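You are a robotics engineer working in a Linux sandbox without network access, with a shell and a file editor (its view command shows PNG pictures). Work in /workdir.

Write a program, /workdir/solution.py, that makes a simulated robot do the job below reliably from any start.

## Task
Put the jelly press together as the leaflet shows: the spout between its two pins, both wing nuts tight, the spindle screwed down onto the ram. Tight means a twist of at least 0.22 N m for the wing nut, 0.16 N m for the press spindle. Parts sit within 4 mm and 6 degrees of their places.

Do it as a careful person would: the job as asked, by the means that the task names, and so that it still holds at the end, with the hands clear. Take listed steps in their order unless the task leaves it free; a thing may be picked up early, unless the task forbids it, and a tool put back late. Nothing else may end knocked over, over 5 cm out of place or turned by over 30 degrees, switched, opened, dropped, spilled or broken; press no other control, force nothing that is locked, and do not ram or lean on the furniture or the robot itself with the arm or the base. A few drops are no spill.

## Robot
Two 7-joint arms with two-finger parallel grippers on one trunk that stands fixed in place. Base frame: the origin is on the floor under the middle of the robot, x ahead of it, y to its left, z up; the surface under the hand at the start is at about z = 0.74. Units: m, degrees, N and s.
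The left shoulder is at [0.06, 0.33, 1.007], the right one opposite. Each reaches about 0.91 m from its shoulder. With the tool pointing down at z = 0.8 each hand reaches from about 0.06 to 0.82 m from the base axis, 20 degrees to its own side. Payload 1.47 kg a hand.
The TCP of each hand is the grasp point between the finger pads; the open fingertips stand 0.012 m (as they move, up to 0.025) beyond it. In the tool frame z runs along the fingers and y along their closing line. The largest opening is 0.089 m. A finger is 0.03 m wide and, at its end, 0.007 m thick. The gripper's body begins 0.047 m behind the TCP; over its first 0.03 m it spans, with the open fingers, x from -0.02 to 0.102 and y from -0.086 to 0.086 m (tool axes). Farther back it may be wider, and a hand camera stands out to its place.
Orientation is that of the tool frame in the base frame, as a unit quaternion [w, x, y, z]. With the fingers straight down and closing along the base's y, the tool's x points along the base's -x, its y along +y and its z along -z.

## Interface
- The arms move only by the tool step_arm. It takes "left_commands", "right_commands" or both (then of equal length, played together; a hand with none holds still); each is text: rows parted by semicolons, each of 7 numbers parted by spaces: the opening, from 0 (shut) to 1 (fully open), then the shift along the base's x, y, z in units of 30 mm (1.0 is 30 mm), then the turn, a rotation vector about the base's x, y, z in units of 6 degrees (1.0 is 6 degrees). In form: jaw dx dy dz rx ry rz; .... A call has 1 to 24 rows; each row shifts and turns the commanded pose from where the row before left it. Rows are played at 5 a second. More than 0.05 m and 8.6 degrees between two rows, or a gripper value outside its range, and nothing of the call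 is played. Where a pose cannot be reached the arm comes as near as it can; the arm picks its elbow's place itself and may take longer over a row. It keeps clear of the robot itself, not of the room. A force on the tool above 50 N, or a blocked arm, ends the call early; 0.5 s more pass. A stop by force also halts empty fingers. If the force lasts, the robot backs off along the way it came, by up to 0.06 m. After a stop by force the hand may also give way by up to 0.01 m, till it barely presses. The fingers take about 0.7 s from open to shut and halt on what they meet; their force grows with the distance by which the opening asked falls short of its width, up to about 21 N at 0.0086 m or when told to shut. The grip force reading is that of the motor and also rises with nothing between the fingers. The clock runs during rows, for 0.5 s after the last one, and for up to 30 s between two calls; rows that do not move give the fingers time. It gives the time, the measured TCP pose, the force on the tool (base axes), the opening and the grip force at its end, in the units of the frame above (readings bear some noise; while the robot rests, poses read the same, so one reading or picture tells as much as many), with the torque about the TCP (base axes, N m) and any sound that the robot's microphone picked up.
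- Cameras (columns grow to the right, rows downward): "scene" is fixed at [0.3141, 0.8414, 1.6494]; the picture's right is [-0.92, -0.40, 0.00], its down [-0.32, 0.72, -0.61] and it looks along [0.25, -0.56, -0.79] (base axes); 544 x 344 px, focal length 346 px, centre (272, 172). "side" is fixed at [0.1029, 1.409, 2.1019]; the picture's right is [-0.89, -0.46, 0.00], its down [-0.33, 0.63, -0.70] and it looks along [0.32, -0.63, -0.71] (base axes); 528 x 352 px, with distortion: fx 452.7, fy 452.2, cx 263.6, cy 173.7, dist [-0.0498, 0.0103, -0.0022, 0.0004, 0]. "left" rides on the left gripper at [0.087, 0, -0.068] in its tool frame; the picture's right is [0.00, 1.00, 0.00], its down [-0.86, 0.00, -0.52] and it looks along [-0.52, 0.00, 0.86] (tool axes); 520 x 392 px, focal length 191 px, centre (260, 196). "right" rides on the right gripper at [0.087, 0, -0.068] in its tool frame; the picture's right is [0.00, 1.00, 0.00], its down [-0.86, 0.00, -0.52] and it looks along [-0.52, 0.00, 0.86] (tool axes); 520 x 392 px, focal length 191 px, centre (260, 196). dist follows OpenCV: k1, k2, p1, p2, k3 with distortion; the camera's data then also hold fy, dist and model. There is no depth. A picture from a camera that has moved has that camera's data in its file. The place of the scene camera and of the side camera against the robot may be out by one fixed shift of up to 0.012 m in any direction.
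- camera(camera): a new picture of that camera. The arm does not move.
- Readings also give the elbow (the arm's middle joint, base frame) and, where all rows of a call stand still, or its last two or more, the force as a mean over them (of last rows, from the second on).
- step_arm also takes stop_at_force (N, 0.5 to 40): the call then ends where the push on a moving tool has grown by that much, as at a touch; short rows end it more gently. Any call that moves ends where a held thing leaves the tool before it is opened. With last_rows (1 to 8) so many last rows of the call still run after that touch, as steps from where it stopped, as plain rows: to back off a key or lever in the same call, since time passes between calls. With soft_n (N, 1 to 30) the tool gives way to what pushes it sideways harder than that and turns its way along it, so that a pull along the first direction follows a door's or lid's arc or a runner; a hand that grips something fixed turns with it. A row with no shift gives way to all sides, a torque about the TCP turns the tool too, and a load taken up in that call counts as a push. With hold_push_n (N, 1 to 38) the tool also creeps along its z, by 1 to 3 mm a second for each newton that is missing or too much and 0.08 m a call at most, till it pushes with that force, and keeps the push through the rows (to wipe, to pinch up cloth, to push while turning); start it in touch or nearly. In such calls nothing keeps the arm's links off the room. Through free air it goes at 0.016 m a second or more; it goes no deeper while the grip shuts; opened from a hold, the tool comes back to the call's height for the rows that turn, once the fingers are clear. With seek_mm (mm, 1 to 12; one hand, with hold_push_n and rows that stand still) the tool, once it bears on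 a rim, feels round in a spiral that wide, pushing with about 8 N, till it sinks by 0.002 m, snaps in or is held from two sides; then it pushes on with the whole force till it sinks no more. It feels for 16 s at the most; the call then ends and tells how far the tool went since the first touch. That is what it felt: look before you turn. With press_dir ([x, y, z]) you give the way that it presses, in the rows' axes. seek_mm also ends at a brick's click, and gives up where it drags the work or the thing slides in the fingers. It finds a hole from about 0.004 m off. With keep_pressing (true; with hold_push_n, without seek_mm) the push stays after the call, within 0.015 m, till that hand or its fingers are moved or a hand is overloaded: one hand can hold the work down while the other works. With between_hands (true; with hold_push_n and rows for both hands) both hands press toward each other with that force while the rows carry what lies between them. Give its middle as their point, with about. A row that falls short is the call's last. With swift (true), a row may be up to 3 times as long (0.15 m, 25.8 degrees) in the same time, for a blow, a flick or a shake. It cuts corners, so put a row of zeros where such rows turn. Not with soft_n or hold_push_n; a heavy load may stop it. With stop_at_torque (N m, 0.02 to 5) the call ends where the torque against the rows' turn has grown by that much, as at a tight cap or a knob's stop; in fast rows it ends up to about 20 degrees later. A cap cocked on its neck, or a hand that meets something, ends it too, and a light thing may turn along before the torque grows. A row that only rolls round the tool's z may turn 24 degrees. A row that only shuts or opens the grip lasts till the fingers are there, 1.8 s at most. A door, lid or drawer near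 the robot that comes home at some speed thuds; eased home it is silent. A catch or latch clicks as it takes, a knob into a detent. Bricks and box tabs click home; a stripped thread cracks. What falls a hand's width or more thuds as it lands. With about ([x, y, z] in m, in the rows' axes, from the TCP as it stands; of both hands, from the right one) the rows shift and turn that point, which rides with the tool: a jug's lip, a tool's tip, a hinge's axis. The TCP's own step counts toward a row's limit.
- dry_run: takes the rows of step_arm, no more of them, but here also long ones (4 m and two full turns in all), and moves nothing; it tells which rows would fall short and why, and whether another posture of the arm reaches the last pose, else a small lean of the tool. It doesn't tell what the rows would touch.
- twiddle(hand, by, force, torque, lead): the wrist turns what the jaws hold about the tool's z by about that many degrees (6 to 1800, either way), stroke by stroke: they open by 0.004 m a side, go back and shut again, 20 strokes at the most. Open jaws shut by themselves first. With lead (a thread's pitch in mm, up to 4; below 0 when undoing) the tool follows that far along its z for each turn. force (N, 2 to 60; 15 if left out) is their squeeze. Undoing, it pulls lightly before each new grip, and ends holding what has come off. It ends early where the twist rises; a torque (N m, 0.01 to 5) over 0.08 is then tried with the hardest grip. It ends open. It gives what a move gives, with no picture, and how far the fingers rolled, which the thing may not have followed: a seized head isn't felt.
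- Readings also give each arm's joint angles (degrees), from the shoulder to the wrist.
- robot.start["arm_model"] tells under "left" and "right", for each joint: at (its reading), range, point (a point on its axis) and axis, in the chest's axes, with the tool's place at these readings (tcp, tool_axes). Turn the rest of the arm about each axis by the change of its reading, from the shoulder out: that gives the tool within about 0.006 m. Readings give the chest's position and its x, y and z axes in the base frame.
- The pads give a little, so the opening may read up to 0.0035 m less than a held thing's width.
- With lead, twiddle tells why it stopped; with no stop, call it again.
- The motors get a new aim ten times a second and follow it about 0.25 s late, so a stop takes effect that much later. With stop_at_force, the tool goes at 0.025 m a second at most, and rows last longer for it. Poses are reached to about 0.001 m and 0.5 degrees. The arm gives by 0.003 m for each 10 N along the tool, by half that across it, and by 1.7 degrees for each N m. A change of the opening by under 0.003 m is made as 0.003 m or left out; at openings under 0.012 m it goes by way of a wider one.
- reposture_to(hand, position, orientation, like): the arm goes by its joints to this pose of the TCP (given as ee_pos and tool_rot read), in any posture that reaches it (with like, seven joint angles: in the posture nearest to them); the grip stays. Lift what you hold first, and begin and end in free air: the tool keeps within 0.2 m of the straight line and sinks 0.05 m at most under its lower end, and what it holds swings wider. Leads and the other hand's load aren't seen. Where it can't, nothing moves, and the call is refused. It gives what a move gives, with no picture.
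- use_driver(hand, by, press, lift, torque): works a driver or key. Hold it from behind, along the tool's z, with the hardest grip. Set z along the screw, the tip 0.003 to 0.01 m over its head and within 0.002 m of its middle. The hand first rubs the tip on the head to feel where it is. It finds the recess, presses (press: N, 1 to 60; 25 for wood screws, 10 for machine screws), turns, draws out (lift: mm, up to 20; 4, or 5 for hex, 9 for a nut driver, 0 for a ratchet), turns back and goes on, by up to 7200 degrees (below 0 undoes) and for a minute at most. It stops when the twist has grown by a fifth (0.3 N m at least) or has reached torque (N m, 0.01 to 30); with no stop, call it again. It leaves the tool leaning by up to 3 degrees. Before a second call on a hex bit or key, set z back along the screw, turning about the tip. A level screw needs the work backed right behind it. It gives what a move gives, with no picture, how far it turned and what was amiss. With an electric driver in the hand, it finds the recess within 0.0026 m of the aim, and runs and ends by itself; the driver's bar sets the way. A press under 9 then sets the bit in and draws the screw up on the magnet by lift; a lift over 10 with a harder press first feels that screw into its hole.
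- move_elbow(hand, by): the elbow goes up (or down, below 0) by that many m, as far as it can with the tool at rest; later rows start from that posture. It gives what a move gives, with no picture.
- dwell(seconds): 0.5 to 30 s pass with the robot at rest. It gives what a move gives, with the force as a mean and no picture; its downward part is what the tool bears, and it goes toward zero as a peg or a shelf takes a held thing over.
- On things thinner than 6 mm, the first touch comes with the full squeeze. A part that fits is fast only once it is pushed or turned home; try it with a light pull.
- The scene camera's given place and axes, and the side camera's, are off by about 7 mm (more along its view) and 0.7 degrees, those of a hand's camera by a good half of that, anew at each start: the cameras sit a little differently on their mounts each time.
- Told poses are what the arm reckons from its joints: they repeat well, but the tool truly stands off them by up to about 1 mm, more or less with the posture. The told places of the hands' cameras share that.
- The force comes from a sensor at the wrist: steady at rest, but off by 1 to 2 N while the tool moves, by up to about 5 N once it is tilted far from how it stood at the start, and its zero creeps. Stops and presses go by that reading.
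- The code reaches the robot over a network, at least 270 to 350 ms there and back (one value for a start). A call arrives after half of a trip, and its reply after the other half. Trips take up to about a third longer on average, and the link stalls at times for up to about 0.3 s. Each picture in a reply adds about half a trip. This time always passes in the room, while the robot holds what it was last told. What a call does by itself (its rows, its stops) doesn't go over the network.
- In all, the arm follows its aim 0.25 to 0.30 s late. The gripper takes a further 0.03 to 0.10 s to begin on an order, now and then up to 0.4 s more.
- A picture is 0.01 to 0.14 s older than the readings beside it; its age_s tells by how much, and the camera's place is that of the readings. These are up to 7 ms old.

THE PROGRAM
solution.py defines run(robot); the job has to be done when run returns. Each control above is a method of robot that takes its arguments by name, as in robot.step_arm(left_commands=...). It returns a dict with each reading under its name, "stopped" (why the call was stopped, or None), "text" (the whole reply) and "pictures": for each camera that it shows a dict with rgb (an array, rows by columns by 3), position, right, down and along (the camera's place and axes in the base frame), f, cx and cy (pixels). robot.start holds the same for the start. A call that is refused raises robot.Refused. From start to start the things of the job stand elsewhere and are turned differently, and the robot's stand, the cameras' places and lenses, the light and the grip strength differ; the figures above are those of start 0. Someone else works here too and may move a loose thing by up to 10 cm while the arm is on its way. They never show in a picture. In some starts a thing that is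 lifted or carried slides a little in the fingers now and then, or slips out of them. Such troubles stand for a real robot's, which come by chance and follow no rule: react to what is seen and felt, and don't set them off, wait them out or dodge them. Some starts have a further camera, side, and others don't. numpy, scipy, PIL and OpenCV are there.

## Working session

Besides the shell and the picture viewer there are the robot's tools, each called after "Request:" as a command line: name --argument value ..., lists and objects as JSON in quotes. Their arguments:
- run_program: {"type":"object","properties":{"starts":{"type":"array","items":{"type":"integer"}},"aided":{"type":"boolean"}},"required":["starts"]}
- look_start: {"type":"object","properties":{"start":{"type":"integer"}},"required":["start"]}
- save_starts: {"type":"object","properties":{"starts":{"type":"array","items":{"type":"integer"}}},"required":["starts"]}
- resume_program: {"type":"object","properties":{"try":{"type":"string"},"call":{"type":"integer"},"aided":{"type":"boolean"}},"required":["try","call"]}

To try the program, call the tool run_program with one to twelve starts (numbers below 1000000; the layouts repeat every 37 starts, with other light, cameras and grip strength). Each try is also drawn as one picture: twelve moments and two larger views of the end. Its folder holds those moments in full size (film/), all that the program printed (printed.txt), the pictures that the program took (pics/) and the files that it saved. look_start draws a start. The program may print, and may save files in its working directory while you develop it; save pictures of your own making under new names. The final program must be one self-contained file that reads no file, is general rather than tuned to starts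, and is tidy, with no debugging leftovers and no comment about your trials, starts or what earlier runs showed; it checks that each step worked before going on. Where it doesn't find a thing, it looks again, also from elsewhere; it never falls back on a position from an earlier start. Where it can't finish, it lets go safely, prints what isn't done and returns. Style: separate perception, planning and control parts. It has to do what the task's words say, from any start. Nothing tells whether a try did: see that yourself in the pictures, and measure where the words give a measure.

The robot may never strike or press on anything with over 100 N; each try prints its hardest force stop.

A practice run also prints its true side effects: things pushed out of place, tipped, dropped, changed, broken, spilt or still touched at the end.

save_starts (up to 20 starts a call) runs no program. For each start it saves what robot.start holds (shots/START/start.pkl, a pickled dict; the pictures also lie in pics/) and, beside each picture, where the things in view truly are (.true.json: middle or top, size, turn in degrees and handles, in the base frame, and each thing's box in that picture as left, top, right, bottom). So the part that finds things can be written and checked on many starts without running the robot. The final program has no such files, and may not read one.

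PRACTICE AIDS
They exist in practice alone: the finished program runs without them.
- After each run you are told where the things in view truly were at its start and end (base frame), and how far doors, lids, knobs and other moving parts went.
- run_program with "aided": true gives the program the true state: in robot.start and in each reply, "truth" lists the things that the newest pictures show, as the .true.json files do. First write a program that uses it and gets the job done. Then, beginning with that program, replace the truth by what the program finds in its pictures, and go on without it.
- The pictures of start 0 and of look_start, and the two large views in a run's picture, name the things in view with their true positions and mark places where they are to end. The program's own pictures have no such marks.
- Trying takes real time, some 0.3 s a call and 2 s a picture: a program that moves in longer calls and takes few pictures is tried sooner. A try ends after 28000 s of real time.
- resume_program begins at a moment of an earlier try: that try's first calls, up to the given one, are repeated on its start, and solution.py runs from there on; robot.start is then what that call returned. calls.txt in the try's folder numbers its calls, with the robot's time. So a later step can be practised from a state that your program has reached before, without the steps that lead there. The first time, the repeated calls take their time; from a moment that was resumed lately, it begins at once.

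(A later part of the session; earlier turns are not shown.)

Request:
run_program --starts '[148,149,150,151,152,153,154,155,156,157,158,159]'

```text
start 148: the program ran to its end; ended at 153 s after 48 calls; force stops 0; side effects: none; picture: runs/032_start148/film.png
truly, at the start (base frame, m): jelly press stand middle [0.703, 0.205, 0.835], turned -10.0 degrees; juice pan middle [0.55, 0.505, 0.75], turned 171.0 degrees; socket ring middle [0.797, 0.439, 0.749], turned 174.0 degrees; oak stave middle [0.504, 0.053, 0.787], turned 27.0 degrees; oak stave middle [0.442, 0.063, 0.787], turned 38.0 degrees; oak stave middle [0.793, -0.153, 0.787], turned -117.0 degrees; oak stave middle [0.441, -0.061, 0.787], turned -76.0 degrees; oak stave middle [0.454, 0.175, 0.787], turned -98.0 degrees; oak stave middle [0.5, -0.167, 0.787], turned 179.0 degrees; oak stave middle [0.555, -0.16, 0.787], turned -168.0 degrees; oak stave middle [0.629, -0.044, 0.787], turned 80.0 degrees; oak stave middle [0.681, -0.136, 0.787], turned 104.0 degrees; basket hoop middle [0.741, -0.021, 0.748], turned -97.0 degrees; wooden ram middle [0.852, 0.636, 0.788], turned -161.0 degrees; press yoke middle [0.504, 0.225, 0.751], turned -94.0 degrees; thick washer middle [0.608, -0.244, 0.758], turned -80.0 degrees
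truly, at the end (base frame, m): jelly press stand middle [0.703, 0.205, 0.835], turned -10.0 degrees; juice pan middle [0.55, 0.505, 0.75], turned 171.0 degrees; socket ring middle [0.797, 0.439, 0.749], turned 174.0 degrees; oak stave middle [0.504, 0.053, 0.787], turned 27.0 degrees; oak stave middle [0.442, 0.063, 0.787], turned 38.0 degrees; oak stave middle [0.793, -0.153, 0.787], turned -117.0 degrees; oak stave middle [0.441, -0.061, 0.787], turned -76.0 degrees; oak stave middle [0.454, 0.175, 0.787], turned -98.0 degrees; oak stave middle [0.5, -0.167, 0.787], turned 179.0 degrees; oak stave middle [0.555, -0.16, 0.787], turned -168.0 degrees; oak stave middle [0.629, -0.044, 0.787], turned 80.0 degrees; oak stave middle [0.681, -0.136, 0.787], turned 104.0 degrees; basket hoop middle [0.741, -0.021, 0.748], turned -97.0 degrees; wooden ram middle [0.852, 0.636, 0.788], turned -161.0 degrees; press yoke middle [0.504, 0.225, 0.751], turned -94.0 degrees; thick washer middle [0.608, -0.244, 0.758], turned -80.0 degrees

start 149: the program ran to its end; ended at 150 s after 46 calls; force stops 0; side effects: none; picture: runs/032_start149/film.png
truly, at the start (base frame, m): jelly press stand middle [0.665, 0.3, 0.835], turned -90.0 degrees; juice pan middle [0.519, 0.651, 0.75], turned -150.0 degrees; socket ring middle [0.76, 0.533, 0.749], turned -82.0 degrees; oak stave middle [0.438, -0.04, 0.787], turned 76.0 degrees; oak stave middle [0.515, 0.175, 0.787], turned 36.0 degrees; oak stave middle [0.806, 0.26, 0.787], turned 75.0 degrees; oak stave middle [0.485, -0.197, 0.787], turned -150.0 degrees; oak stave middle [0.602, 0.144, 0.787], turned -3.0 degrees; oak stave middle [0.681, 0.008, 0.787], turned 157.0 degrees; oak stave middle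 [0.432, 0.146, 0.787], turned 61.0 degrees; oak stave middle [0.702, -0.036, 0.787], turned 158.0 degrees; oak stave middle [0.683, 0.133, 0.787], turned -175.0 degrees; basket hoop middle [0.815, 0.052, 0.748], turned -95.0 degrees; wooden ram middle [0.749, 0.697, 0.788], turned -39.0 degrees; press yoke middle [0.462, 0.316, 0.751], turned -88.0 degrees; thick washer middle [0.601, -0.1, 0.758], turned -90.0 degrees
truly, at the end (base frame, m): jelly press stand middle [0.665, 0.3, 0.835], turned -90.0 degrees; juice pan middle [0.519, 0.651, 0.75], turned -150.0 degrees; socket ring middle [0.76, 0.533, 0.749], turned -82.0 degrees; oak stave middle [0.438, -0.04, 0.787], turned 76.0 degrees; oak stave middle [0.515, 0.175, 0.787], turned 36.0 degrees; oak stave middle [0.806, 0.26, 0.787], turned 75.0 degrees; oak stave middle [0.485, -0.197, 0.787], turned -150.0 degrees; oak stave middle [0.602, 0.144, 0.787], turned -3.0 degrees; oak stave middle [0.681, 0.008, 0.787], turned 157.0 degrees; oak stave middle [0.432, 0.146, 0.787], turned 61.0 degrees; oak stave middle [0.702, -0.036, 0.787], turned 158.0 degrees; oak stave middle [0.683, 0.133, 0.787], turned -175.0 degrees; basket hoop middle [0.815, 0.052, 0.748], turned -95.0 degrees; wooden ram middle [0.749, 0.697, 0.788], turned -39.0 degrees; press yoke middle [0.462, 0.316, 0.751], turned -88.0 degrees; thick washer middle [0.601, -0.1, 0.758], turned -90.0 degrees

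start 150: the program ran to its end; ended at 173 s after 55 calls; force stops 0; side effects: none; picture: runs/032_start150/film.png
truly, at the start (base frame, m): jelly press stand middle [0.669, 0.264, 0.835], turned -92.0 degrees; juice pan middle [0.539, 0.624, 0.75], turned -143.0 degrees; socket ring middle [0.777, 0.495, 0.749], turned -90.0 degrees; oak stave middle [0.46, 0.355, 0.787], turned -95.0 degrees; oak stave middle [0.621, 0.086, 0.787], turned 21.0 degrees; oak stave middle [0.473, -0.241, 0.787], turned -82.0 degrees; oak stave middle [0.45, 0.213, 0.787], turned 71.0 degrees; oak stave middle [0.523, -0.269, 0.787], turned -177.0 degrees; oak stave middle [0.442, -0.053, 0.787], turned -62.0 degrees; oak stave middle [0.453, 0.108, 0.787], turned -151.0 degrees; oak stave middle [0.512, -0.221, 0.787], turned -108.0 degrees; oak stave middle [0.431, 0.013, 0.787], turned -10.0 degrees; basket hoop middle [0.753, -0.003, 0.748], turned -46.0 degrees; wooden ram middle [0.818, 0.688, 0.788], turned 144.0 degrees; press yoke middle [0.509, 0.234, 0.751], turned -89.0 degrees; thick washer middle [0.601, -0.15, 0.758], turned -90.0 degrees
truly, at the end (base frame, m): jelly press stand middle [0.669, 0.264, 0.835], turned -92.0 degrees; juice pan middle [0.539, 0.624, 0.75], turned -143.0 degrees; socket ring middle [0.777, 0.495, 0.749], turned -90.0 degrees; oak stave middle [0.46, 0.355, 0.787], turned -95.0 degrees; oak stave middle [0.621, 0.086, 0.787], turned 21.0 degrees; oak stave middle [0.473, -0.241, 0.787], turned -82.0 degrees; oak stave middle [0.45, 0.213, 0.787], turned 71.0 degrees; oak stave middle [0.523, -0.269, 0.787], turned -177.0 degrees; oak stave middle [0.442, -0.053, 0.787], turned -62.0 degrees; oak stave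 middle [0.453, 0.108, 0.787], turned -151.0 degrees; oak stave middle [0.512, -0.221, 0.787], turned -108.0 degrees; oak stave middle [0.431, 0.013, 0.787], turned -10.0 degrees; basket hoop middle [0.753, -0.003, 0.748], turned -46.0 degrees; wooden ram middle [0.818, 0.688, 0.788], turned 144.0 degrees; press yoke middle [0.509, 0.234, 0.751], turned -89.0 degrees; thick washer middle [0.601, -0.15, 0.758], turned -90.0 degrees

start 151: the program ran to its end; ended at 175 s after 56 calls; force stops 0; side effects: none; picture: runs/032_start151/film.png
truly, at the start (base frame, m): jelly press stand middle [0.601, 0.251, 0.835], turned -6.0 degrees; juice pan middle [0.471, 0.534, 0.75], turned -87.0 degrees; socket ring middle [0.692, 0.496, 0.749], turned -81.0 degrees; oak stave middle [0.392, 0.03, 0.795], turned -91.0 degrees; oak stave middle [0.563, -0.073, 0.787], turned -1.0 degrees; oak stave middle [0.539, 0.09, 0.787], turned 40.0 degrees; oak stave middle [0.428, 0.266, 0.787], turned -99.0 degrees; oak stave middle [0.361, -0.194, 0.787], turned -106.0 degrees; oak stave middle [0.446, 0.092, 0.787], turned -75.0 degrees; oak stave middle [0.454, -0.283, 0.787], turned 151.0 degrees; oak stave middle [0.349, 0.087, 0.787], turned -63.0 degrees; oak stave middle [0.556, 0.027, 0.787], turned 85.0 degrees; basket hoop middle [0.684, 0.015, 0.748], turned -102.0 degrees; wooden ram middle [0.735, 0.732, 0.788], turned 106.0 degrees; press yoke middle [0.374, 0.256, 0.751], turned -84.0 degrees; thick washer middle [0.533, -0.152, 0.758], turned -92.0 degrees
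truly, at the end (base frame, m): jelly press stand middle [0.601, 0.251, 0.835], turned -6.0 degrees; juice pan middle [0.471, 0.534, 0.75], turned -87.0 degrees; socket ring middle [0.692, 0.496, 0.749], turned -81.0 degrees; oak stave middle [0.392, 0.03, 0.795], turned -91.0 degrees; oak stave middle [0.563, -0.073, 0.787], turned -1.0 degrees; oak stave middle [0.539, 0.09, 0.787], turned 40.0 degrees; oak stave middle [0.428, 0.266, 0.787], turned -99.0 degrees; oak stave middle [0.361, -0.194, 0.787], turned -106.0 degrees; oak stave middle [0.446, 0.092, 0.787], turned -75.0 degrees; oak stave middle [0.454, -0.283, 0.787], turned 151.0 degrees; oak stave middle [0.349, 0.087, 0.787], turned -63.0 degrees; oak stave middle [0.556, 0.027, 0.787], turned 85.0 degrees; basket hoop middle [0.684, 0.015, 0.748], turned -102.0 degrees; wooden ram middle [0.735, 0.732, 0.788], turned 106.0 degrees; press yoke middle [0.374, 0.256, 0.751], turned -84.0 degrees; thick washer middle [0.533, -0.152, 0.758], turned -92.0 degrees

start 152: the program did not end by itself; ended at 111 s after 44 calls; force stops 0; side effects: none; picture: runs/032_start152/film.png
truly, at the start (base frame, m): jelly press stand middle [0.567, 0.142, 0.835], turned -91.0 degrees; juice pan middle [0.496, 0.621, 0.75], turned -85.0 degrees; socket ring middle [0.588, 0.416, 0.749], turned -162.0 degrees; oak stave middle [0.428, 0.03, 0.787], turned 121.0 degrees; oak stave middle [0.54, -0.058, 0.787], turned -124.0 degrees; oak stave middle [0.72, 0.011, 0.787], turned 151.0 degrees; oak stave middle [0.381, 0.034, 0.787], turned -91.0 degrees; oak stave middle [0.542, -0.177, 0.787], turned 172.0 degrees; oak stave middle [0.7, -0.256, 0.787], turned 161.0 degrees; oak stave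 middle [0.468, -0.346, 0.787], turned -127.0 degrees; oak stave middle [0.534, -0.37, 0.787], turned -93.0 degrees; oak stave middle [0.51, -0.015, 0.787], turned 175.0 degrees; basket hoop middle [0.653, -0.099, 0.748], turned -98.0 degrees; wooden ram middle [0.8, 0.534, 0.788], turned 60.0 degrees; press yoke middle [0.391, 0.224, 0.751], turned -104.0 degrees; thick washer middle [0.501, -0.25, 0.758], turned -90.0 degrees
truly, at the end (base frame, m): jelly press stand middle [0.567, 0.142, 0.835], turned -91.0 degrees; juice pan middle [0.496, 0.621, 0.75], turned -85.0 degrees; socket ring middle [0.588, 0.416, 0.749], turned -162.0 degrees; oak stave middle [0.428, 0.03, 0.787], turned 121.0 degrees; oak stave middle [0.54, -0.058, 0.787], turned -124.0 degrees; oak stave middle [0.72, 0.011, 0.787], turned 151.0 degrees; oak stave middle [0.381, 0.034, 0.787], turned -91.0 degrees; oak stave middle [0.542, -0.177, 0.787], turned 172.0 degrees; oak stave middle [0.7, -0.256, 0.787], turned 161.0 degrees; oak stave middle [0.468, -0.346, 0.787], turned -127.0 degrees; oak stave middle [0.534, -0.37, 0.787], turned -93.0 degrees; oak stave middle [0.51, -0.015, 0.787], turned 175.0 degrees; basket hoop middle [0.653, -0.099, 0.748], turned -98.0 degrees; wooden ram middle [0.8, 0.534, 0.788], turned 60.0 degrees; press yoke middle [0.391, 0.224, 0.751], turned -104.0 degrees; thick washer middle [0.501, -0.25, 0.758], turned -90.0 degrees

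start 153: the program ran to its end; ended at 180 s after 61 calls; force stops 0; side effects: none; picture: runs/032_start153/film.png
truly, at the start (base frame, m): jelly press stand middle [0.565, 0.25, 0.835], turned -87.0 degrees; juice pan middle [0.435, 0.605, 0.75], turned 12.0 degrees; socket ring middle [0.656, 0.484, 0.749], turned -86.0 degrees; oak stave middle [0.333, 0.143, 0.787], turned 83.0 degrees; oak stave middle [0.333, 0.03, 0.787], turned -86.0 degrees; oak stave middle [0.334, 0.091, 0.787], turned -90.0 degrees; oak stave middle [0.37, -0.234, 0.787], turned -29.0 degrees; oak stave middle [0.336, -0.127, 0.787], turned 173.0 degrees; oak stave middle [0.716, 0.155, 0.787], turned 168.0 degrees; oak stave middle [0.544, -0.298, 0.787], turned -98.0 degrees; oak stave middle [0.389, 0.113, 0.787], turned -137.0 degrees; oak stave middle [0.732, 0.317, 0.787], turned 89.0 degrees; basket hoop middle [0.652, 0.02, 0.748], turned -3.0 degrees; wooden ram middle [0.814, 0.627, 0.788], turned -61.0 degrees; press yoke middle [0.382, 0.297, 0.751], turned -91.0 degrees; thick washer middle [0.501, -0.15, 0.758], turned -90.0 degrees
truly, at the end (base frame, m): jelly press stand middle [0.565, 0.25, 0.835], turned -87.0 degrees; juice pan middle [0.435, 0.605, 0.75], turned 12.0 degrees; socket ring middle [0.656, 0.484, 0.749], turned -86.0 degrees; oak stave middle [0.333, 0.143, 0.787], turned 83.0 degrees; oak stave middle [0.333, 0.03, 0.787], turned -86.0 degrees; oak stave middle [0.334, 0.091, 0.787], turned -90.0 degrees; oak stave middle [0.37, -0.234, 0.787], turned -29.0 degrees; oak stave middle [0.336, -0.127, 0.787], turned 173.0 degrees; oak stave middle [0.716, 0.155, 0.787], turned 168.0 degrees; oak stave middle [0.544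, -0.298, 0.787], turned -98.0 degrees; oak stave middle [0.389, 0.113, 0.787], turned -137.0 degrees; oak stave middle [0.732, 0.317, 0.787], turned 89.0 degrees; basket hoop middle [0.652, 0.02, 0.748], turned -3.0 degrees; wooden ram middle [0.814, 0.627, 0.788], turned -61.0 degrees; press yoke middle [0.382, 0.297, 0.751], turned -91.0 degrees; thick washer middle [0.501, -0.15, 0.758], turned -90.0 degrees

start 154: the program ran to its end; ended at 169 s after 53 calls; force stops 0; side effects: none; picture: runs/032_start154/film.png
truly, at the start (base frame, m): jelly press stand middle [0.615, 0.25, 0.835], turned -90.0 degrees; juice pan middle [0.46, 0.546, 0.75], turned -141.0 degrees; socket ring middle [0.712, 0.478, 0.749], turned -86.0 degrees; oak stave middle [0.604, -0.001, 0.787], turned -142.0 degrees; oak stave middle [0.38, -0.053, 0.787], turned 96.0 degrees; oak stave middle [0.756, 0.268, 0.787], turned 94.0 degrees; oak stave middle [0.581, 0.053, 0.787], turned 4.0 degrees; oak stave middle [0.444, -0.07, 0.787], turned -175.0 degrees; oak stave middle [0.474, 0.244, 0.787], turned 94.0 degrees; oak stave middle [0.382, 0.062, 0.755], turned 104.0 degrees; oak stave middle [0.575, -0.23, 0.787], turned 0.0 degrees; oak stave middle [0.527, -0.29, 0.787], turned 122.0 degrees; basket hoop middle [0.723, 0.006, 0.748], turned -20.0 degrees; wooden ram middle [0.682, 0.696, 0.788], turned 57.0 degrees; press yoke middle [0.423, 0.247, 0.751], turned -93.0 degrees; thick washer middle [0.551, -0.14, 0.758], turned -90.0 degrees
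truly, at the end (base frame, m): jelly press stand middle [0.615, 0.25, 0.835], turned -90.0 degrees; juice pan middle [0.46, 0.546, 0.75], turned -141.0 degrees; socket ring middle [0.712, 0.478, 0.749], turned -86.0 degrees; oak stave middle [0.604, -0.001, 0.787], turned -142.0 degrees; oak stave middle [0.38, -0.053, 0.787], turned 96.0 degrees; oak stave middle [0.756, 0.268, 0.787], turned 94.0 degrees; oak stave middle [0.581, 0.053, 0.787], turned 4.0 degrees; oak stave middle [0.444, -0.07, 0.787], turned -175.0 degrees; oak stave middle [0.474, 0.244, 0.787], turned 94.0 degrees; oak stave middle [0.382, 0.062, 0.755], turned 104.0 degrees; oak stave middle [0.575, -0.23, 0.787], turned 0.0 degrees; oak stave middle [0.527, -0.29, 0.787], turned 122.0 degrees; basket hoop middle [0.723, 0.006, 0.748], turned -20.0 degrees; wooden ram middle [0.682, 0.696, 0.788], turned 57.0 degrees; press yoke middle [0.423, 0.247, 0.751], turned -93.0 degrees; thick washer middle [0.551, -0.14, 0.758], turned -90.0 degrees

start 155: the program ran to its end; ended at 181 s after 57 calls; force stops 0; side effects: none; picture: runs/032_start155/film.png
truly, at the start (base frame, m): jelly press stand middle [0.608, 0.321, 0.835], turned 88.0 degrees; juice pan middle [0.431, 0.668, 0.75], turned 119.0 degrees; socket ring middle [0.674, 0.574, 0.749], turned 16.0 degrees; oak stave middle [0.387, -0.182, 0.787], turned -171.0 degrees; oak stave middle [0.806, -0.013, 0.787], turned 99.0 degrees; oak stave middle [0.5, 0.078, 0.795], turned -96.0 degrees; oak stave middle [0.47, 0.175, 0.787], turned 106.0 degrees; oak stave middle [0.346, 0.033, 0.787], turned -94.0 degrees; oak stave middle [0.441, 0.22, 0.787], turned -174.0 degrees; oak stave middle [0.704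, -0.126, 0.787], turned 79.0 degrees; oak stave middle [0.441, -0.009, 0.795], turned -96.0 degrees; oak stave middle [0.374, 0.167, 0.787], turned -83.0 degrees; basket hoop middle [0.637, 0.082, 0.748], turned -78.0 degrees; wooden ram middle [0.735, 0.785, 0.788], turned 96.0 degrees; press yoke middle [0.349, 0.336, 0.751], turned 82.0 degrees; thick washer middle [0.466, -0.108, 0.758], turned -93.0 degrees
truly, at the end (base frame, m): jelly press stand middle [0.608, 0.321, 0.835], turned 88.0 degrees; juice pan middle [0.431, 0.668, 0.75], turned 119.0 degrees; socket ring middle [0.674, 0.574, 0.749], turned 16.0 degrees; oak stave middle [0.387, -0.182, 0.787], turned -171.0 degrees; oak stave middle [0.806, -0.013, 0.787], turned 99.0 degrees; oak stave middle [0.5, 0.078, 0.795], turned -96.0 degrees; oak stave middle [0.47, 0.175, 0.787], turned 106.0 degrees; oak stave middle [0.346, 0.033, 0.787], turned -94.0 degrees; oak stave middle [0.441, 0.22, 0.787], turned -174.0 degrees; oak stave middle [0.704, -0.126, 0.787], turned 79.0 degrees; oak stave middle [0.441, -0.009, 0.795], turned -96.0 degrees; oak stave middle [0.374, 0.167, 0.787], turned -83.0 degrees; basket hoop middle [0.637, 0.082, 0.748], turned -78.0 degrees; wooden ram middle [0.735, 0.785, 0.788], turned 96.0 degrees; press yoke middle [0.349, 0.336, 0.751], turned 82.0 degrees; thick washer middle [0.466, -0.108, 0.758], turned -93.0 degrees

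start 156: the program ran to its end; ended at 161 s after 54 calls; force stops 0; side effects: none; picture: runs/032_start156/film.png
truly, at the start (base frame, m): jelly press stand middle [0.618, 0.148, 0.835], turned -91.0 degrees; juice pan middle [0.517, 0.404, 0.75], turned -92.0 degrees; socket ring middle [0.73, 0.397, 0.749], turned -175.0 degrees; oak stave middle [0.409, 0.059, 0.787], turned -79.0 degrees; oak stave middle [0.658, -0.356, 0.787], turned -65.0 degrees; oak stave middle [0.768, 0.219, 0.787], turned 98.0 degrees; oak stave middle [0.378, -0.185, 0.787], turned -152.0 degrees; oak stave middle [0.39, 0.109, 0.787], turned -51.0 degrees; oak stave middle [0.812, -0.016, 0.787], turned -40.0 degrees; oak stave middle [0.616, -0.006, 0.755], turned 33.0 degrees; oak stave middle [0.545, -0.316, 0.787], turned 16.0 degrees; oak stave middle [0.816, -0.249, 0.787], turned 170.0 degrees; basket hoop middle [0.667, -0.095, 0.748], turned -90.0 degrees; wooden ram middle [0.765, 0.605, 0.788], turned 111.0 degrees; press yoke middle [0.462, 0.136, 0.751], turned -90.0 degrees; thick washer middle [0.551, -0.25, 0.758], turned -90.0 degrees
truly, at the end (base frame, m): jelly press stand middle [0.618, 0.148, 0.835], turned -91.0 degrees; juice pan middle [0.517, 0.404, 0.75], turned -92.0 degrees; socket ring middle [0.73, 0.397, 0.749], turned -175.0 degrees; oak stave middle [0.409, 0.059, 0.787], turned -79.0 degrees; oak stave middle [0.658, -0.356, 0.787], turned -65.0 degrees; oak stave middle [0.768, 0.219, 0.787], turned 98.0 degrees; oak stave middle [0.378, -0.185, 0.787], turned -152.0 degrees; oak stave middle [0.39, 0.109, 0.787], turned -51.0 degrees; oak stave middle [0.812, -0.016, 0.787], turned -40.0 degrees; oak stave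 middle [0.616, -0.006, 0.755], turned 33.0 degrees; oak stave middle [0.545, -0.316, 0.787], turned 16.0 degrees; oak stave middle [0.816, -0.249, 0.787], turned 170.0 degrees; basket hoop middle [0.667, -0.095, 0.748], turned -90.0 degrees; wooden ram middle [0.765, 0.605, 0.788], turned 111.0 degrees; press yoke middle [0.462, 0.136, 0.751], turned -90.0 degrees; thick washer middle [0.551, -0.25, 0.758], turned -90.0 degrees

start 157: the program did not end by itself; ended at 95 s after 42 calls; force stops 0; side effects: none; picture: runs/032_start157/film.png
truly, at the start (base frame, m): jelly press stand middle [0.597, 0.175, 0.835], turned -95.0 degrees; juice pan middle [0.467, 0.481, 0.75], turned 66.0 degrees; socket ring middle [0.75, 0.463, 0.749], turned 74.0 degrees; oak stave middle [0.577, -0.15, 0.787], turned 82.0 degrees; oak stave middle [0.402, 0.031, 0.787], turned 154.0 degrees; oak stave middle [0.564, -0.005, 0.787], turned 1.0 degrees; oak stave middle [0.724, -0.242, 0.787], turned -13.0 degrees; oak stave middle [0.499, -0.193, 0.787], turned 178.0 degrees; oak stave middle [0.56, -0.34, 0.787], turned 142.0 degrees; oak stave middle [0.497, -0.368, 0.787], turned 148.0 degrees; oak stave middle [0.438, -0.345, 0.787], turned -177.0 degrees; oak stave middle [0.747, 0.037, 0.787], turned -66.0 degrees; basket hoop middle [0.673, -0.085, 0.748], turned -176.0 degrees; wooden ram middle [0.818, 0.64, 0.788], turned 51.0 degrees; press yoke middle [0.41, 0.187, 0.751], turned 104.0 degrees; thick washer middle [0.551, -0.25, 0.758], turned -90.0 degrees
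truly, at the end (base frame, m): jelly press stand middle [0.597, 0.175, 0.835], turned -95.0 degrees; juice pan middle [0.467, 0.481, 0.75], turned 66.0 degrees; socket ring middle [0.75, 0.463, 0.749], turned 74.0 degrees; oak stave middle [0.577, -0.15, 0.787], turned 82.0 degrees; oak stave middle [0.402, 0.031, 0.787], turned 154.0 degrees; oak stave middle [0.564, -0.005, 0.787], turned 1.0 degrees; oak stave middle [0.724, -0.242, 0.787], turned -13.0 degrees; oak stave middle [0.499, -0.193, 0.787], turned 178.0 degrees; oak stave middle [0.56, -0.34, 0.787], turned 142.0 degrees; oak stave middle [0.497, -0.368, 0.787], turned 148.0 degrees; oak stave middle [0.438, -0.345, 0.787], turned -177.0 degrees; oak stave middle [0.747, 0.037, 0.787], turned -66.0 degrees; basket hoop middle [0.673, -0.085, 0.748], turned -176.0 degrees; wooden ram middle [0.818, 0.64, 0.788], turned 51.0 degrees; press yoke middle [0.41, 0.187, 0.751], turned 104.0 degrees; wing nut middle [0.421, -0.236, 0.754], turned -161.0 degrees

start 158: the program ran to its end; ended at 157 s after 50 calls; force stops 0; side effects: none; picture: runs/032_start158/film.png
truly, at the start (base frame, m): jelly press stand middle [0.637, 0.194, 0.835], turned -95.0 degrees; juice pan middle [0.486, 0.506, 0.75], turned 63.0 degrees; socket ring middle [0.73, 0.45, 0.749], turned -96.0 degrees; oak stave middle [0.385, -0.218, 0.787], turned -91.0 degrees; oak stave middle [0.389, 0.161, 0.787], turned 92.0 degrees; oak stave middle [0.531, 0.048, 0.755], turned 12.0 degrees; oak stave middle [0.476, 0.245, 0.787], turned -96.0 degrees; oak stave middle [0.488, 0.081, 0.787], turned 176.0 degrees; oak stave middle [0.381, 0.107, 0.787], turned -54.0 degrees; oak stave middle [0.38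, -0.042, 0.787], turned -86.0 degrees; oak stave middle [0.767, -0.26, 0.787], turned 26.0 degrees; oak stave middle [0.535, -0.096, 0.795], turned -90.0 degrees; basket hoop middle [0.656, -0.064, 0.748], turned -95.0 degrees; wooden ram middle [0.704, 0.63, 0.788], turned -120.0 degrees; press yoke middle [0.435, 0.2, 0.751], turned -90.0 degrees; thick washer middle [0.551, -0.2, 0.758], turned -90.0 degrees
truly, at the end (base frame, m): jelly press stand middle [0.637, 0.194, 0.835], turned -95.0 degrees; juice pan middle [0.486, 0.506, 0.75], turned 63.0 degrees; socket ring middle [0.73, 0.45, 0.749], turned -96.0 degrees; oak stave middle [0.385, -0.218, 0.787], turned -91.0 degrees; oak stave middle [0.389, 0.161, 0.787], turned 92.0 degrees; oak stave middle [0.531, 0.048, 0.755], turned 12.0 degrees; oak stave middle [0.476, 0.245, 0.787], turned -96.0 degrees; oak stave middle [0.488, 0.081, 0.787], turned 176.0 degrees; oak stave middle [0.381, 0.107, 0.787], turned -54.0 degrees; oak stave middle [0.38, -0.042, 0.787], turned -86.0 degrees; oak stave middle [0.767, -0.26, 0.787], turned 26.0 degrees; oak stave middle [0.535, -0.096, 0.795], turned -90.0 degrees; basket hoop middle [0.656, -0.064, 0.748], turned -95.0 degrees; wooden ram middle [0.704, 0.63, 0.788], turned -120.0 degrees; press yoke middle [0.435, 0.2, 0.751], turned -90.0 degrees; thick washer middle [0.551, -0.2, 0.758], turned -90.0 degrees

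start 159: the program did not end by itself; ended at 104 s after 40 calls; force stops 0; side effects: none; picture: runs/032_start159/film.png
truly, at the start (base frame, m): jelly press stand middle [0.567, 0.291, 0.835], turned -173.0 degrees; juice pan middle [0.405, 0.687, 0.75], turned 166.0 degrees; socket ring middle [0.632, 0.523, 0.749], turned -108.0 degrees; oak stave middle [0.32, 0.138, 0.787], turned -145.0 degrees; oak stave middle [0.566, 0.14, 0.787], turned -178.0 degrees; oak stave middle [0.431, -0.262, 0.787], turned 110.0 degrees; oak stave middle [0.287, 0.38, 0.787], turned -34.0 degrees; oak stave middle [0.302, -0.017, 0.787], turned -66.0 degrees; oak stave middle [0.353, -0.194, 0.787], turned -128.0 degrees; oak stave middle [0.695, -0.048, 0.787], turned 18.0 degrees; oak stave middle [0.551, -0.195, 0.787], turned 37.0 degrees; oak stave middle [0.443, -0.205, 0.787], turned 108.0 degrees; basket hoop middle [0.544, 0.038, 0.748], turned 99.0 degrees; wooden ram middle [0.637, 0.773, 0.788], turned 119.0 degrees; press yoke middle [0.343, 0.301, 0.751], turned -93.0 degrees; thick washer middle [0.451, -0.1, 0.758], turned -90.0 degrees
truly, at the end (base frame, m): jelly press stand middle [0.567, 0.291, 0.835], turned -173.0 degrees; juice pan middle [0.405, 0.687, 0.75], turned 166.0 degrees; socket ring middle [0.632, 0.523, 0.749], turned -108.0 degrees; oak stave middle [0.32, 0.138, 0.787], turned -145.0 degrees; oak stave middle [0.566, 0.14, 0.787], turned -178.0 degrees; oak stave middle [0.431, -0.262, 0.787], turned 110.0 degrees; oak stave middle [0.287, 0.38, 0.787], turned -34.0 degrees; oak stave middle [0.302, -0.017, 0.787], turned -66.0 degrees; oak stave middle [0.353, -0.194, 0.787], turned -128.0 degrees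; oak stave middle [0.695, -0.048, 0.787], turned 18.0 degrees; oak stave middle [0.551, -0.195, 0.787], turned 37.0 degrees; oak stave middle [0.443, -0.205, 0.787], turned 108.0 degrees; basket hoop middle [0.544, 0.038, 0.748], turned 99.0 degrees; wooden ram middle [0.637, 0.773, 0.788], turned 119.0 degrees; press yoke middle [0.343, 0.301, 0.751], turned -93.0 degrees; thick washer middle [0.451, -0.1, 0.758], turned -90.0 degrees
```

```bash
cd /workdir && ls && wc -l src/*.py && for s in 152 157 159; do echo == $s; ls runs/032_start$s; tail -5 runs/032_start$s/printed.txt; tail -8 runs/032_start$s/log.txt; tail -3 runs/032_start$s/calls.txt | cut -c1-200; done
```

```text
__pycache__
a.log
b.log
build.sh
d1.pkl
d1.py
d2.pkl
d2.py
d3.py
d4.pkl
d4.py
d5.pkl
d5.py
d6.py
d7.py
d8.pkl
d8.py
data.py
dev.py
devtail.py
dims.py
dims2.py
e1.py
e2.py
e3.py
e4.py
e5.py
ed.py
ex.py
ex2.py
geo.py
kin.py
lg.sh
mont.py
off.py
pics
pm.py
q.py
runs
shots
show.py
sm.sh
sol_a.py
solution.py
src
src_ctx2
src_ctx4
src_ctx5
start0
sv.sh
t1.py
t10.py
t11.py
t12.py
t13.py
t14.py
t15.py
t16.py
t17.py
t2.py
t3.pkl
t3.py
t4.pkl
t4.py
t5.py
t6.py
t7.pkl
t7.py
t8.py
t9.py
truth.py
v
why.py
  227 src/a_geometry.py
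  165 src/b_parts.py
  337 src/c_fit.py
   75 src/d_map.py
  198 src/e_search.py
  129 src/e_world.py
  191 src/f_route.py
  246 src/g_grips.py
   54 src/g_views.py
  120 src/h_arm.py
  264 src/i_hands.py
   81 src/j_job.py
 2087 total
== 152
calls.txt
film
film.png
first.pkl
log.txt
pics
printed.txt
solution.py
v_10.pkl
v_12.pkl
v_14.pkl
v_16.pkl
v_19.pkl
v_23.pkl
v_25.pkl
v_27.pkl
v_30.pkl
v_35.pkl
v_37.pkl
v_40.pkl
v_42.pkl
[33 1s]    . r reposture_to {'position': [0.2999, -0.5504, 1.0799], 'orientation': [-0.001, 0.906, 0.424, 0.003], 'like': [-42.7481604956242, -29.58421669144722, 0.0, 125.91989754968914, 0.36704865905113365, 83.64100804375339, -92.95661522105863]} p [ 300.2 -550.7 1079.7] F [-0.2, -0.5, 0.0] T [0.06, -0.04, 0.0] w88.8 g0  
[33 1s] relaxed right [-40. -30.  -2. 126.  -0.  84. -92.]
[34 1s]    . l 19x[ 357.9 -380.7  -20.4   -0.1   -0.1  -10.3]  p [ 659.8  168.8 1059.4] F [-0.1, 0.2, 0.0] T [-0.04, -0.02, 0.0] w88.8 g0  
[36 1s]    . l 17x[-149.   -98.6    0.6   -0.5    0.2 -105.2]  p [ 511.2   70.8 1060. ] F [0.0, 0.1, 0.1] T [-0.02, 0.0, 0.0] w88.8 g0  
[38 1s]    . l 22x[-71.1 170.9   0.   -0.1  -0.  157.7]  p [ 440.2  240.9 1060.4] F [-0.2, 0.2, -0.3] T [-0.03, -0.03, 0.0] w88.8 g0  
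[39 1s]    . l 23x[-71.1 171.7  -0.8   0.1   0.3 157.6]  p [ 369.   411.3 1059.6] F [-0.1, 0.1, 0.0] T [-0.03, -0.02, 0.0] w88.8 g0  
[41 1s]    . l 14x[129.9 357.1   0.3   0.1   0.2 -60. ]  p [ 498.4  769.2 1059.4] F [0.0, 0.1, 0.3] T [-0.02, -0.01, -0.01] w88.8 g0  
[43 1s]    . l 13x[ 160.8 -278.7    0.3   -0.1   -0.4  -30.2]  p [ 659.7  489.6 1059.7] F [-0.1, 0.1, 0.1] T [-0.02, -0.01, 0.0] w88.8 g0  
42 106.5 s camera
43 110.1 s step_arm
44 110.6 s camera
== 157
calls.txt
film
film.png
first.pkl
log.txt
pics
printed.txt
solution.py
v_11.pkl
v_15.pkl
v_17.pkl
v_20.pkl
v_22.pkl
v_24.pkl
v_26.pkl
v_32.pkl
v_36.pkl
v_38.pkl
v_40.pkl
v_7.pkl
[31 1s]    . l 19x[ 359.8 -379.9  -20.6    0.2    0.1   -9.9]  p [ 659.5  171.2 1058.5] F [0.2, 0.0, 0.1] T [0.0, 0.03, 0.01] w88.8 g0  
[33 1s]    . l 4x[0. 0. 1. 0. 0. 0.]  p [ 659.5  171.2 1059.7] F [0.1, -0.2, 0.3] T [0.03, 0.01, 0.0] w88.8 g0  
[34 1s]    . l reposture_to {'position': [0.6595, 0.1712, 1.0597], 'orientation': [0.002, 0.868, -0.497, 0.0], 'like': [14.771193657789652, 32.86336034286786, 0.0, 56.31152097788359, 0.2152561975629006, 90.88054906817953, -44.80451040896129]} p [ 659.4  170.9 1059.9] F [-0.1, 0.0, 0.5] T [0.0, -0.01, 0.0] w88.8 g0  
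[34 1s] relaxed left [ 15.  33.  -0.  56.   1.  91. -45.]
[35 1s]    . l 15x[-0.5 -0.9 -0.4  0.6  0.1 89.5]  p [ 659.3  169.5 1059.2] F [0.1, -0.1, 0.0] T [0.02, 0.03, 0.01] w88.8 g0  
[37 1s]    . l 17x[-62.1 471.2   0.3   0.2  -0.3  45.2]  p [ 597.5  641.9 1060. ] F [0.1, 0.2, 0.3] T [-0.02, 0.02, 0.0] w88.8 g0  
[39 1s]    . l 8x[-98.7 127.1   0.1   0.   -0.1  14.7]  p [ 499.4  768.5 1059.8] F [0.2, -0.3, 0.0] T [0.04, 0.04, -0.01] w88.8 g0  
[41 1s]    . l 14x[-129.9 -355.1   -0.1    0.    -0.2   60.3]  p [ 369.4  413.4 1059.6] F [0.4, -0.3, 0.1] T [0.04, 0.06, 0.0] w88.8 g0  
40 90.2 s camera
41 94.0 s step_arm
42 94.3 s camera
== 159
calls.txt
film
film.png
first.pkl
log.txt
pics
printed.txt
solution.py
v_10.pkl
v_12.pkl
v_14.pkl
v_17.pkl
v_19.pkl
v_21.pkl
v_25.pkl
v_29.pkl
v_31.pkl
v_34.pkl
v_38.pkl
v_8.pkl
[30 1s]    . l 12x[ 260.1 -150.2   -0.     0.2   -0.1   45. ]  p [ 597.    20.6 1059.9] F [-0.2, -0.2, 0.2] T [0.03, -0.03, 0.01] w88.8 g0  
[32 1s]    . l 22x[ 79.6 295.7   0.   -0.    0.6 157.5]  p [ 677.   316.4 1060. ] F [-0.4, 0.1, 0.3] T [0.01, -0.05, 0.0] w88.8 g0  
[33 1s]    . l 3x[ 3.4 14.  -0.1  0.3  0.1  7.3]  p [ 680.   330.7 1059.8] F [-0.2, 0.1, 0.3] T [-0.01, -0.03, 0.0] w88.8 g0  
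[35 1s]    . l 4x[0. 0. 0. 0. 0. 0.]  p [ 680.   330.6 1059.7] F [-0.3, 0.1, 0.3] T [-0.01, -0.04, 0.0] w88.8 g0  
[36 1s]    . l reposture_to {'position': [0.68, 0.3306, 1.0597], 'orientation': [-0.001, 0.925, 0.379, -0.001], 'like': [0.04241289211176975, 32.95457273498102, 0.0, 56.1933635745331, -0.06379442757540423, 90.99996227360552, 44.62108079595648]} p [ 679.9  330.  1060.3] F [-0.3, -0.1, -0.1] T [0.02, -0.05, 0.01] w88.8 g0  
[36 1s] relaxed left [-0. 33.  0. 56. -0. 91. 45.]
[37 1s]    . l 13x[-83.2 310.9  -0.5  -0.3  -0.2  30.4]  p [ 597.   641.5 1059.4] F [-0.3, 0.0, 0.1] T [0.0, -0.04, 0.01] w88.8 g0  
[39 1s]    . l 13x[-227.   226.     0.6    0.     0.2   30. ]  p [ 369.9  867.7 1059.3] F [-0.2, 0.0, 0.1] T [-0.01, -0.03, 0.01] w88.8 g0  
38 100.0 s camera
39 103.7 s step_arm
40 104.0 s camera
```

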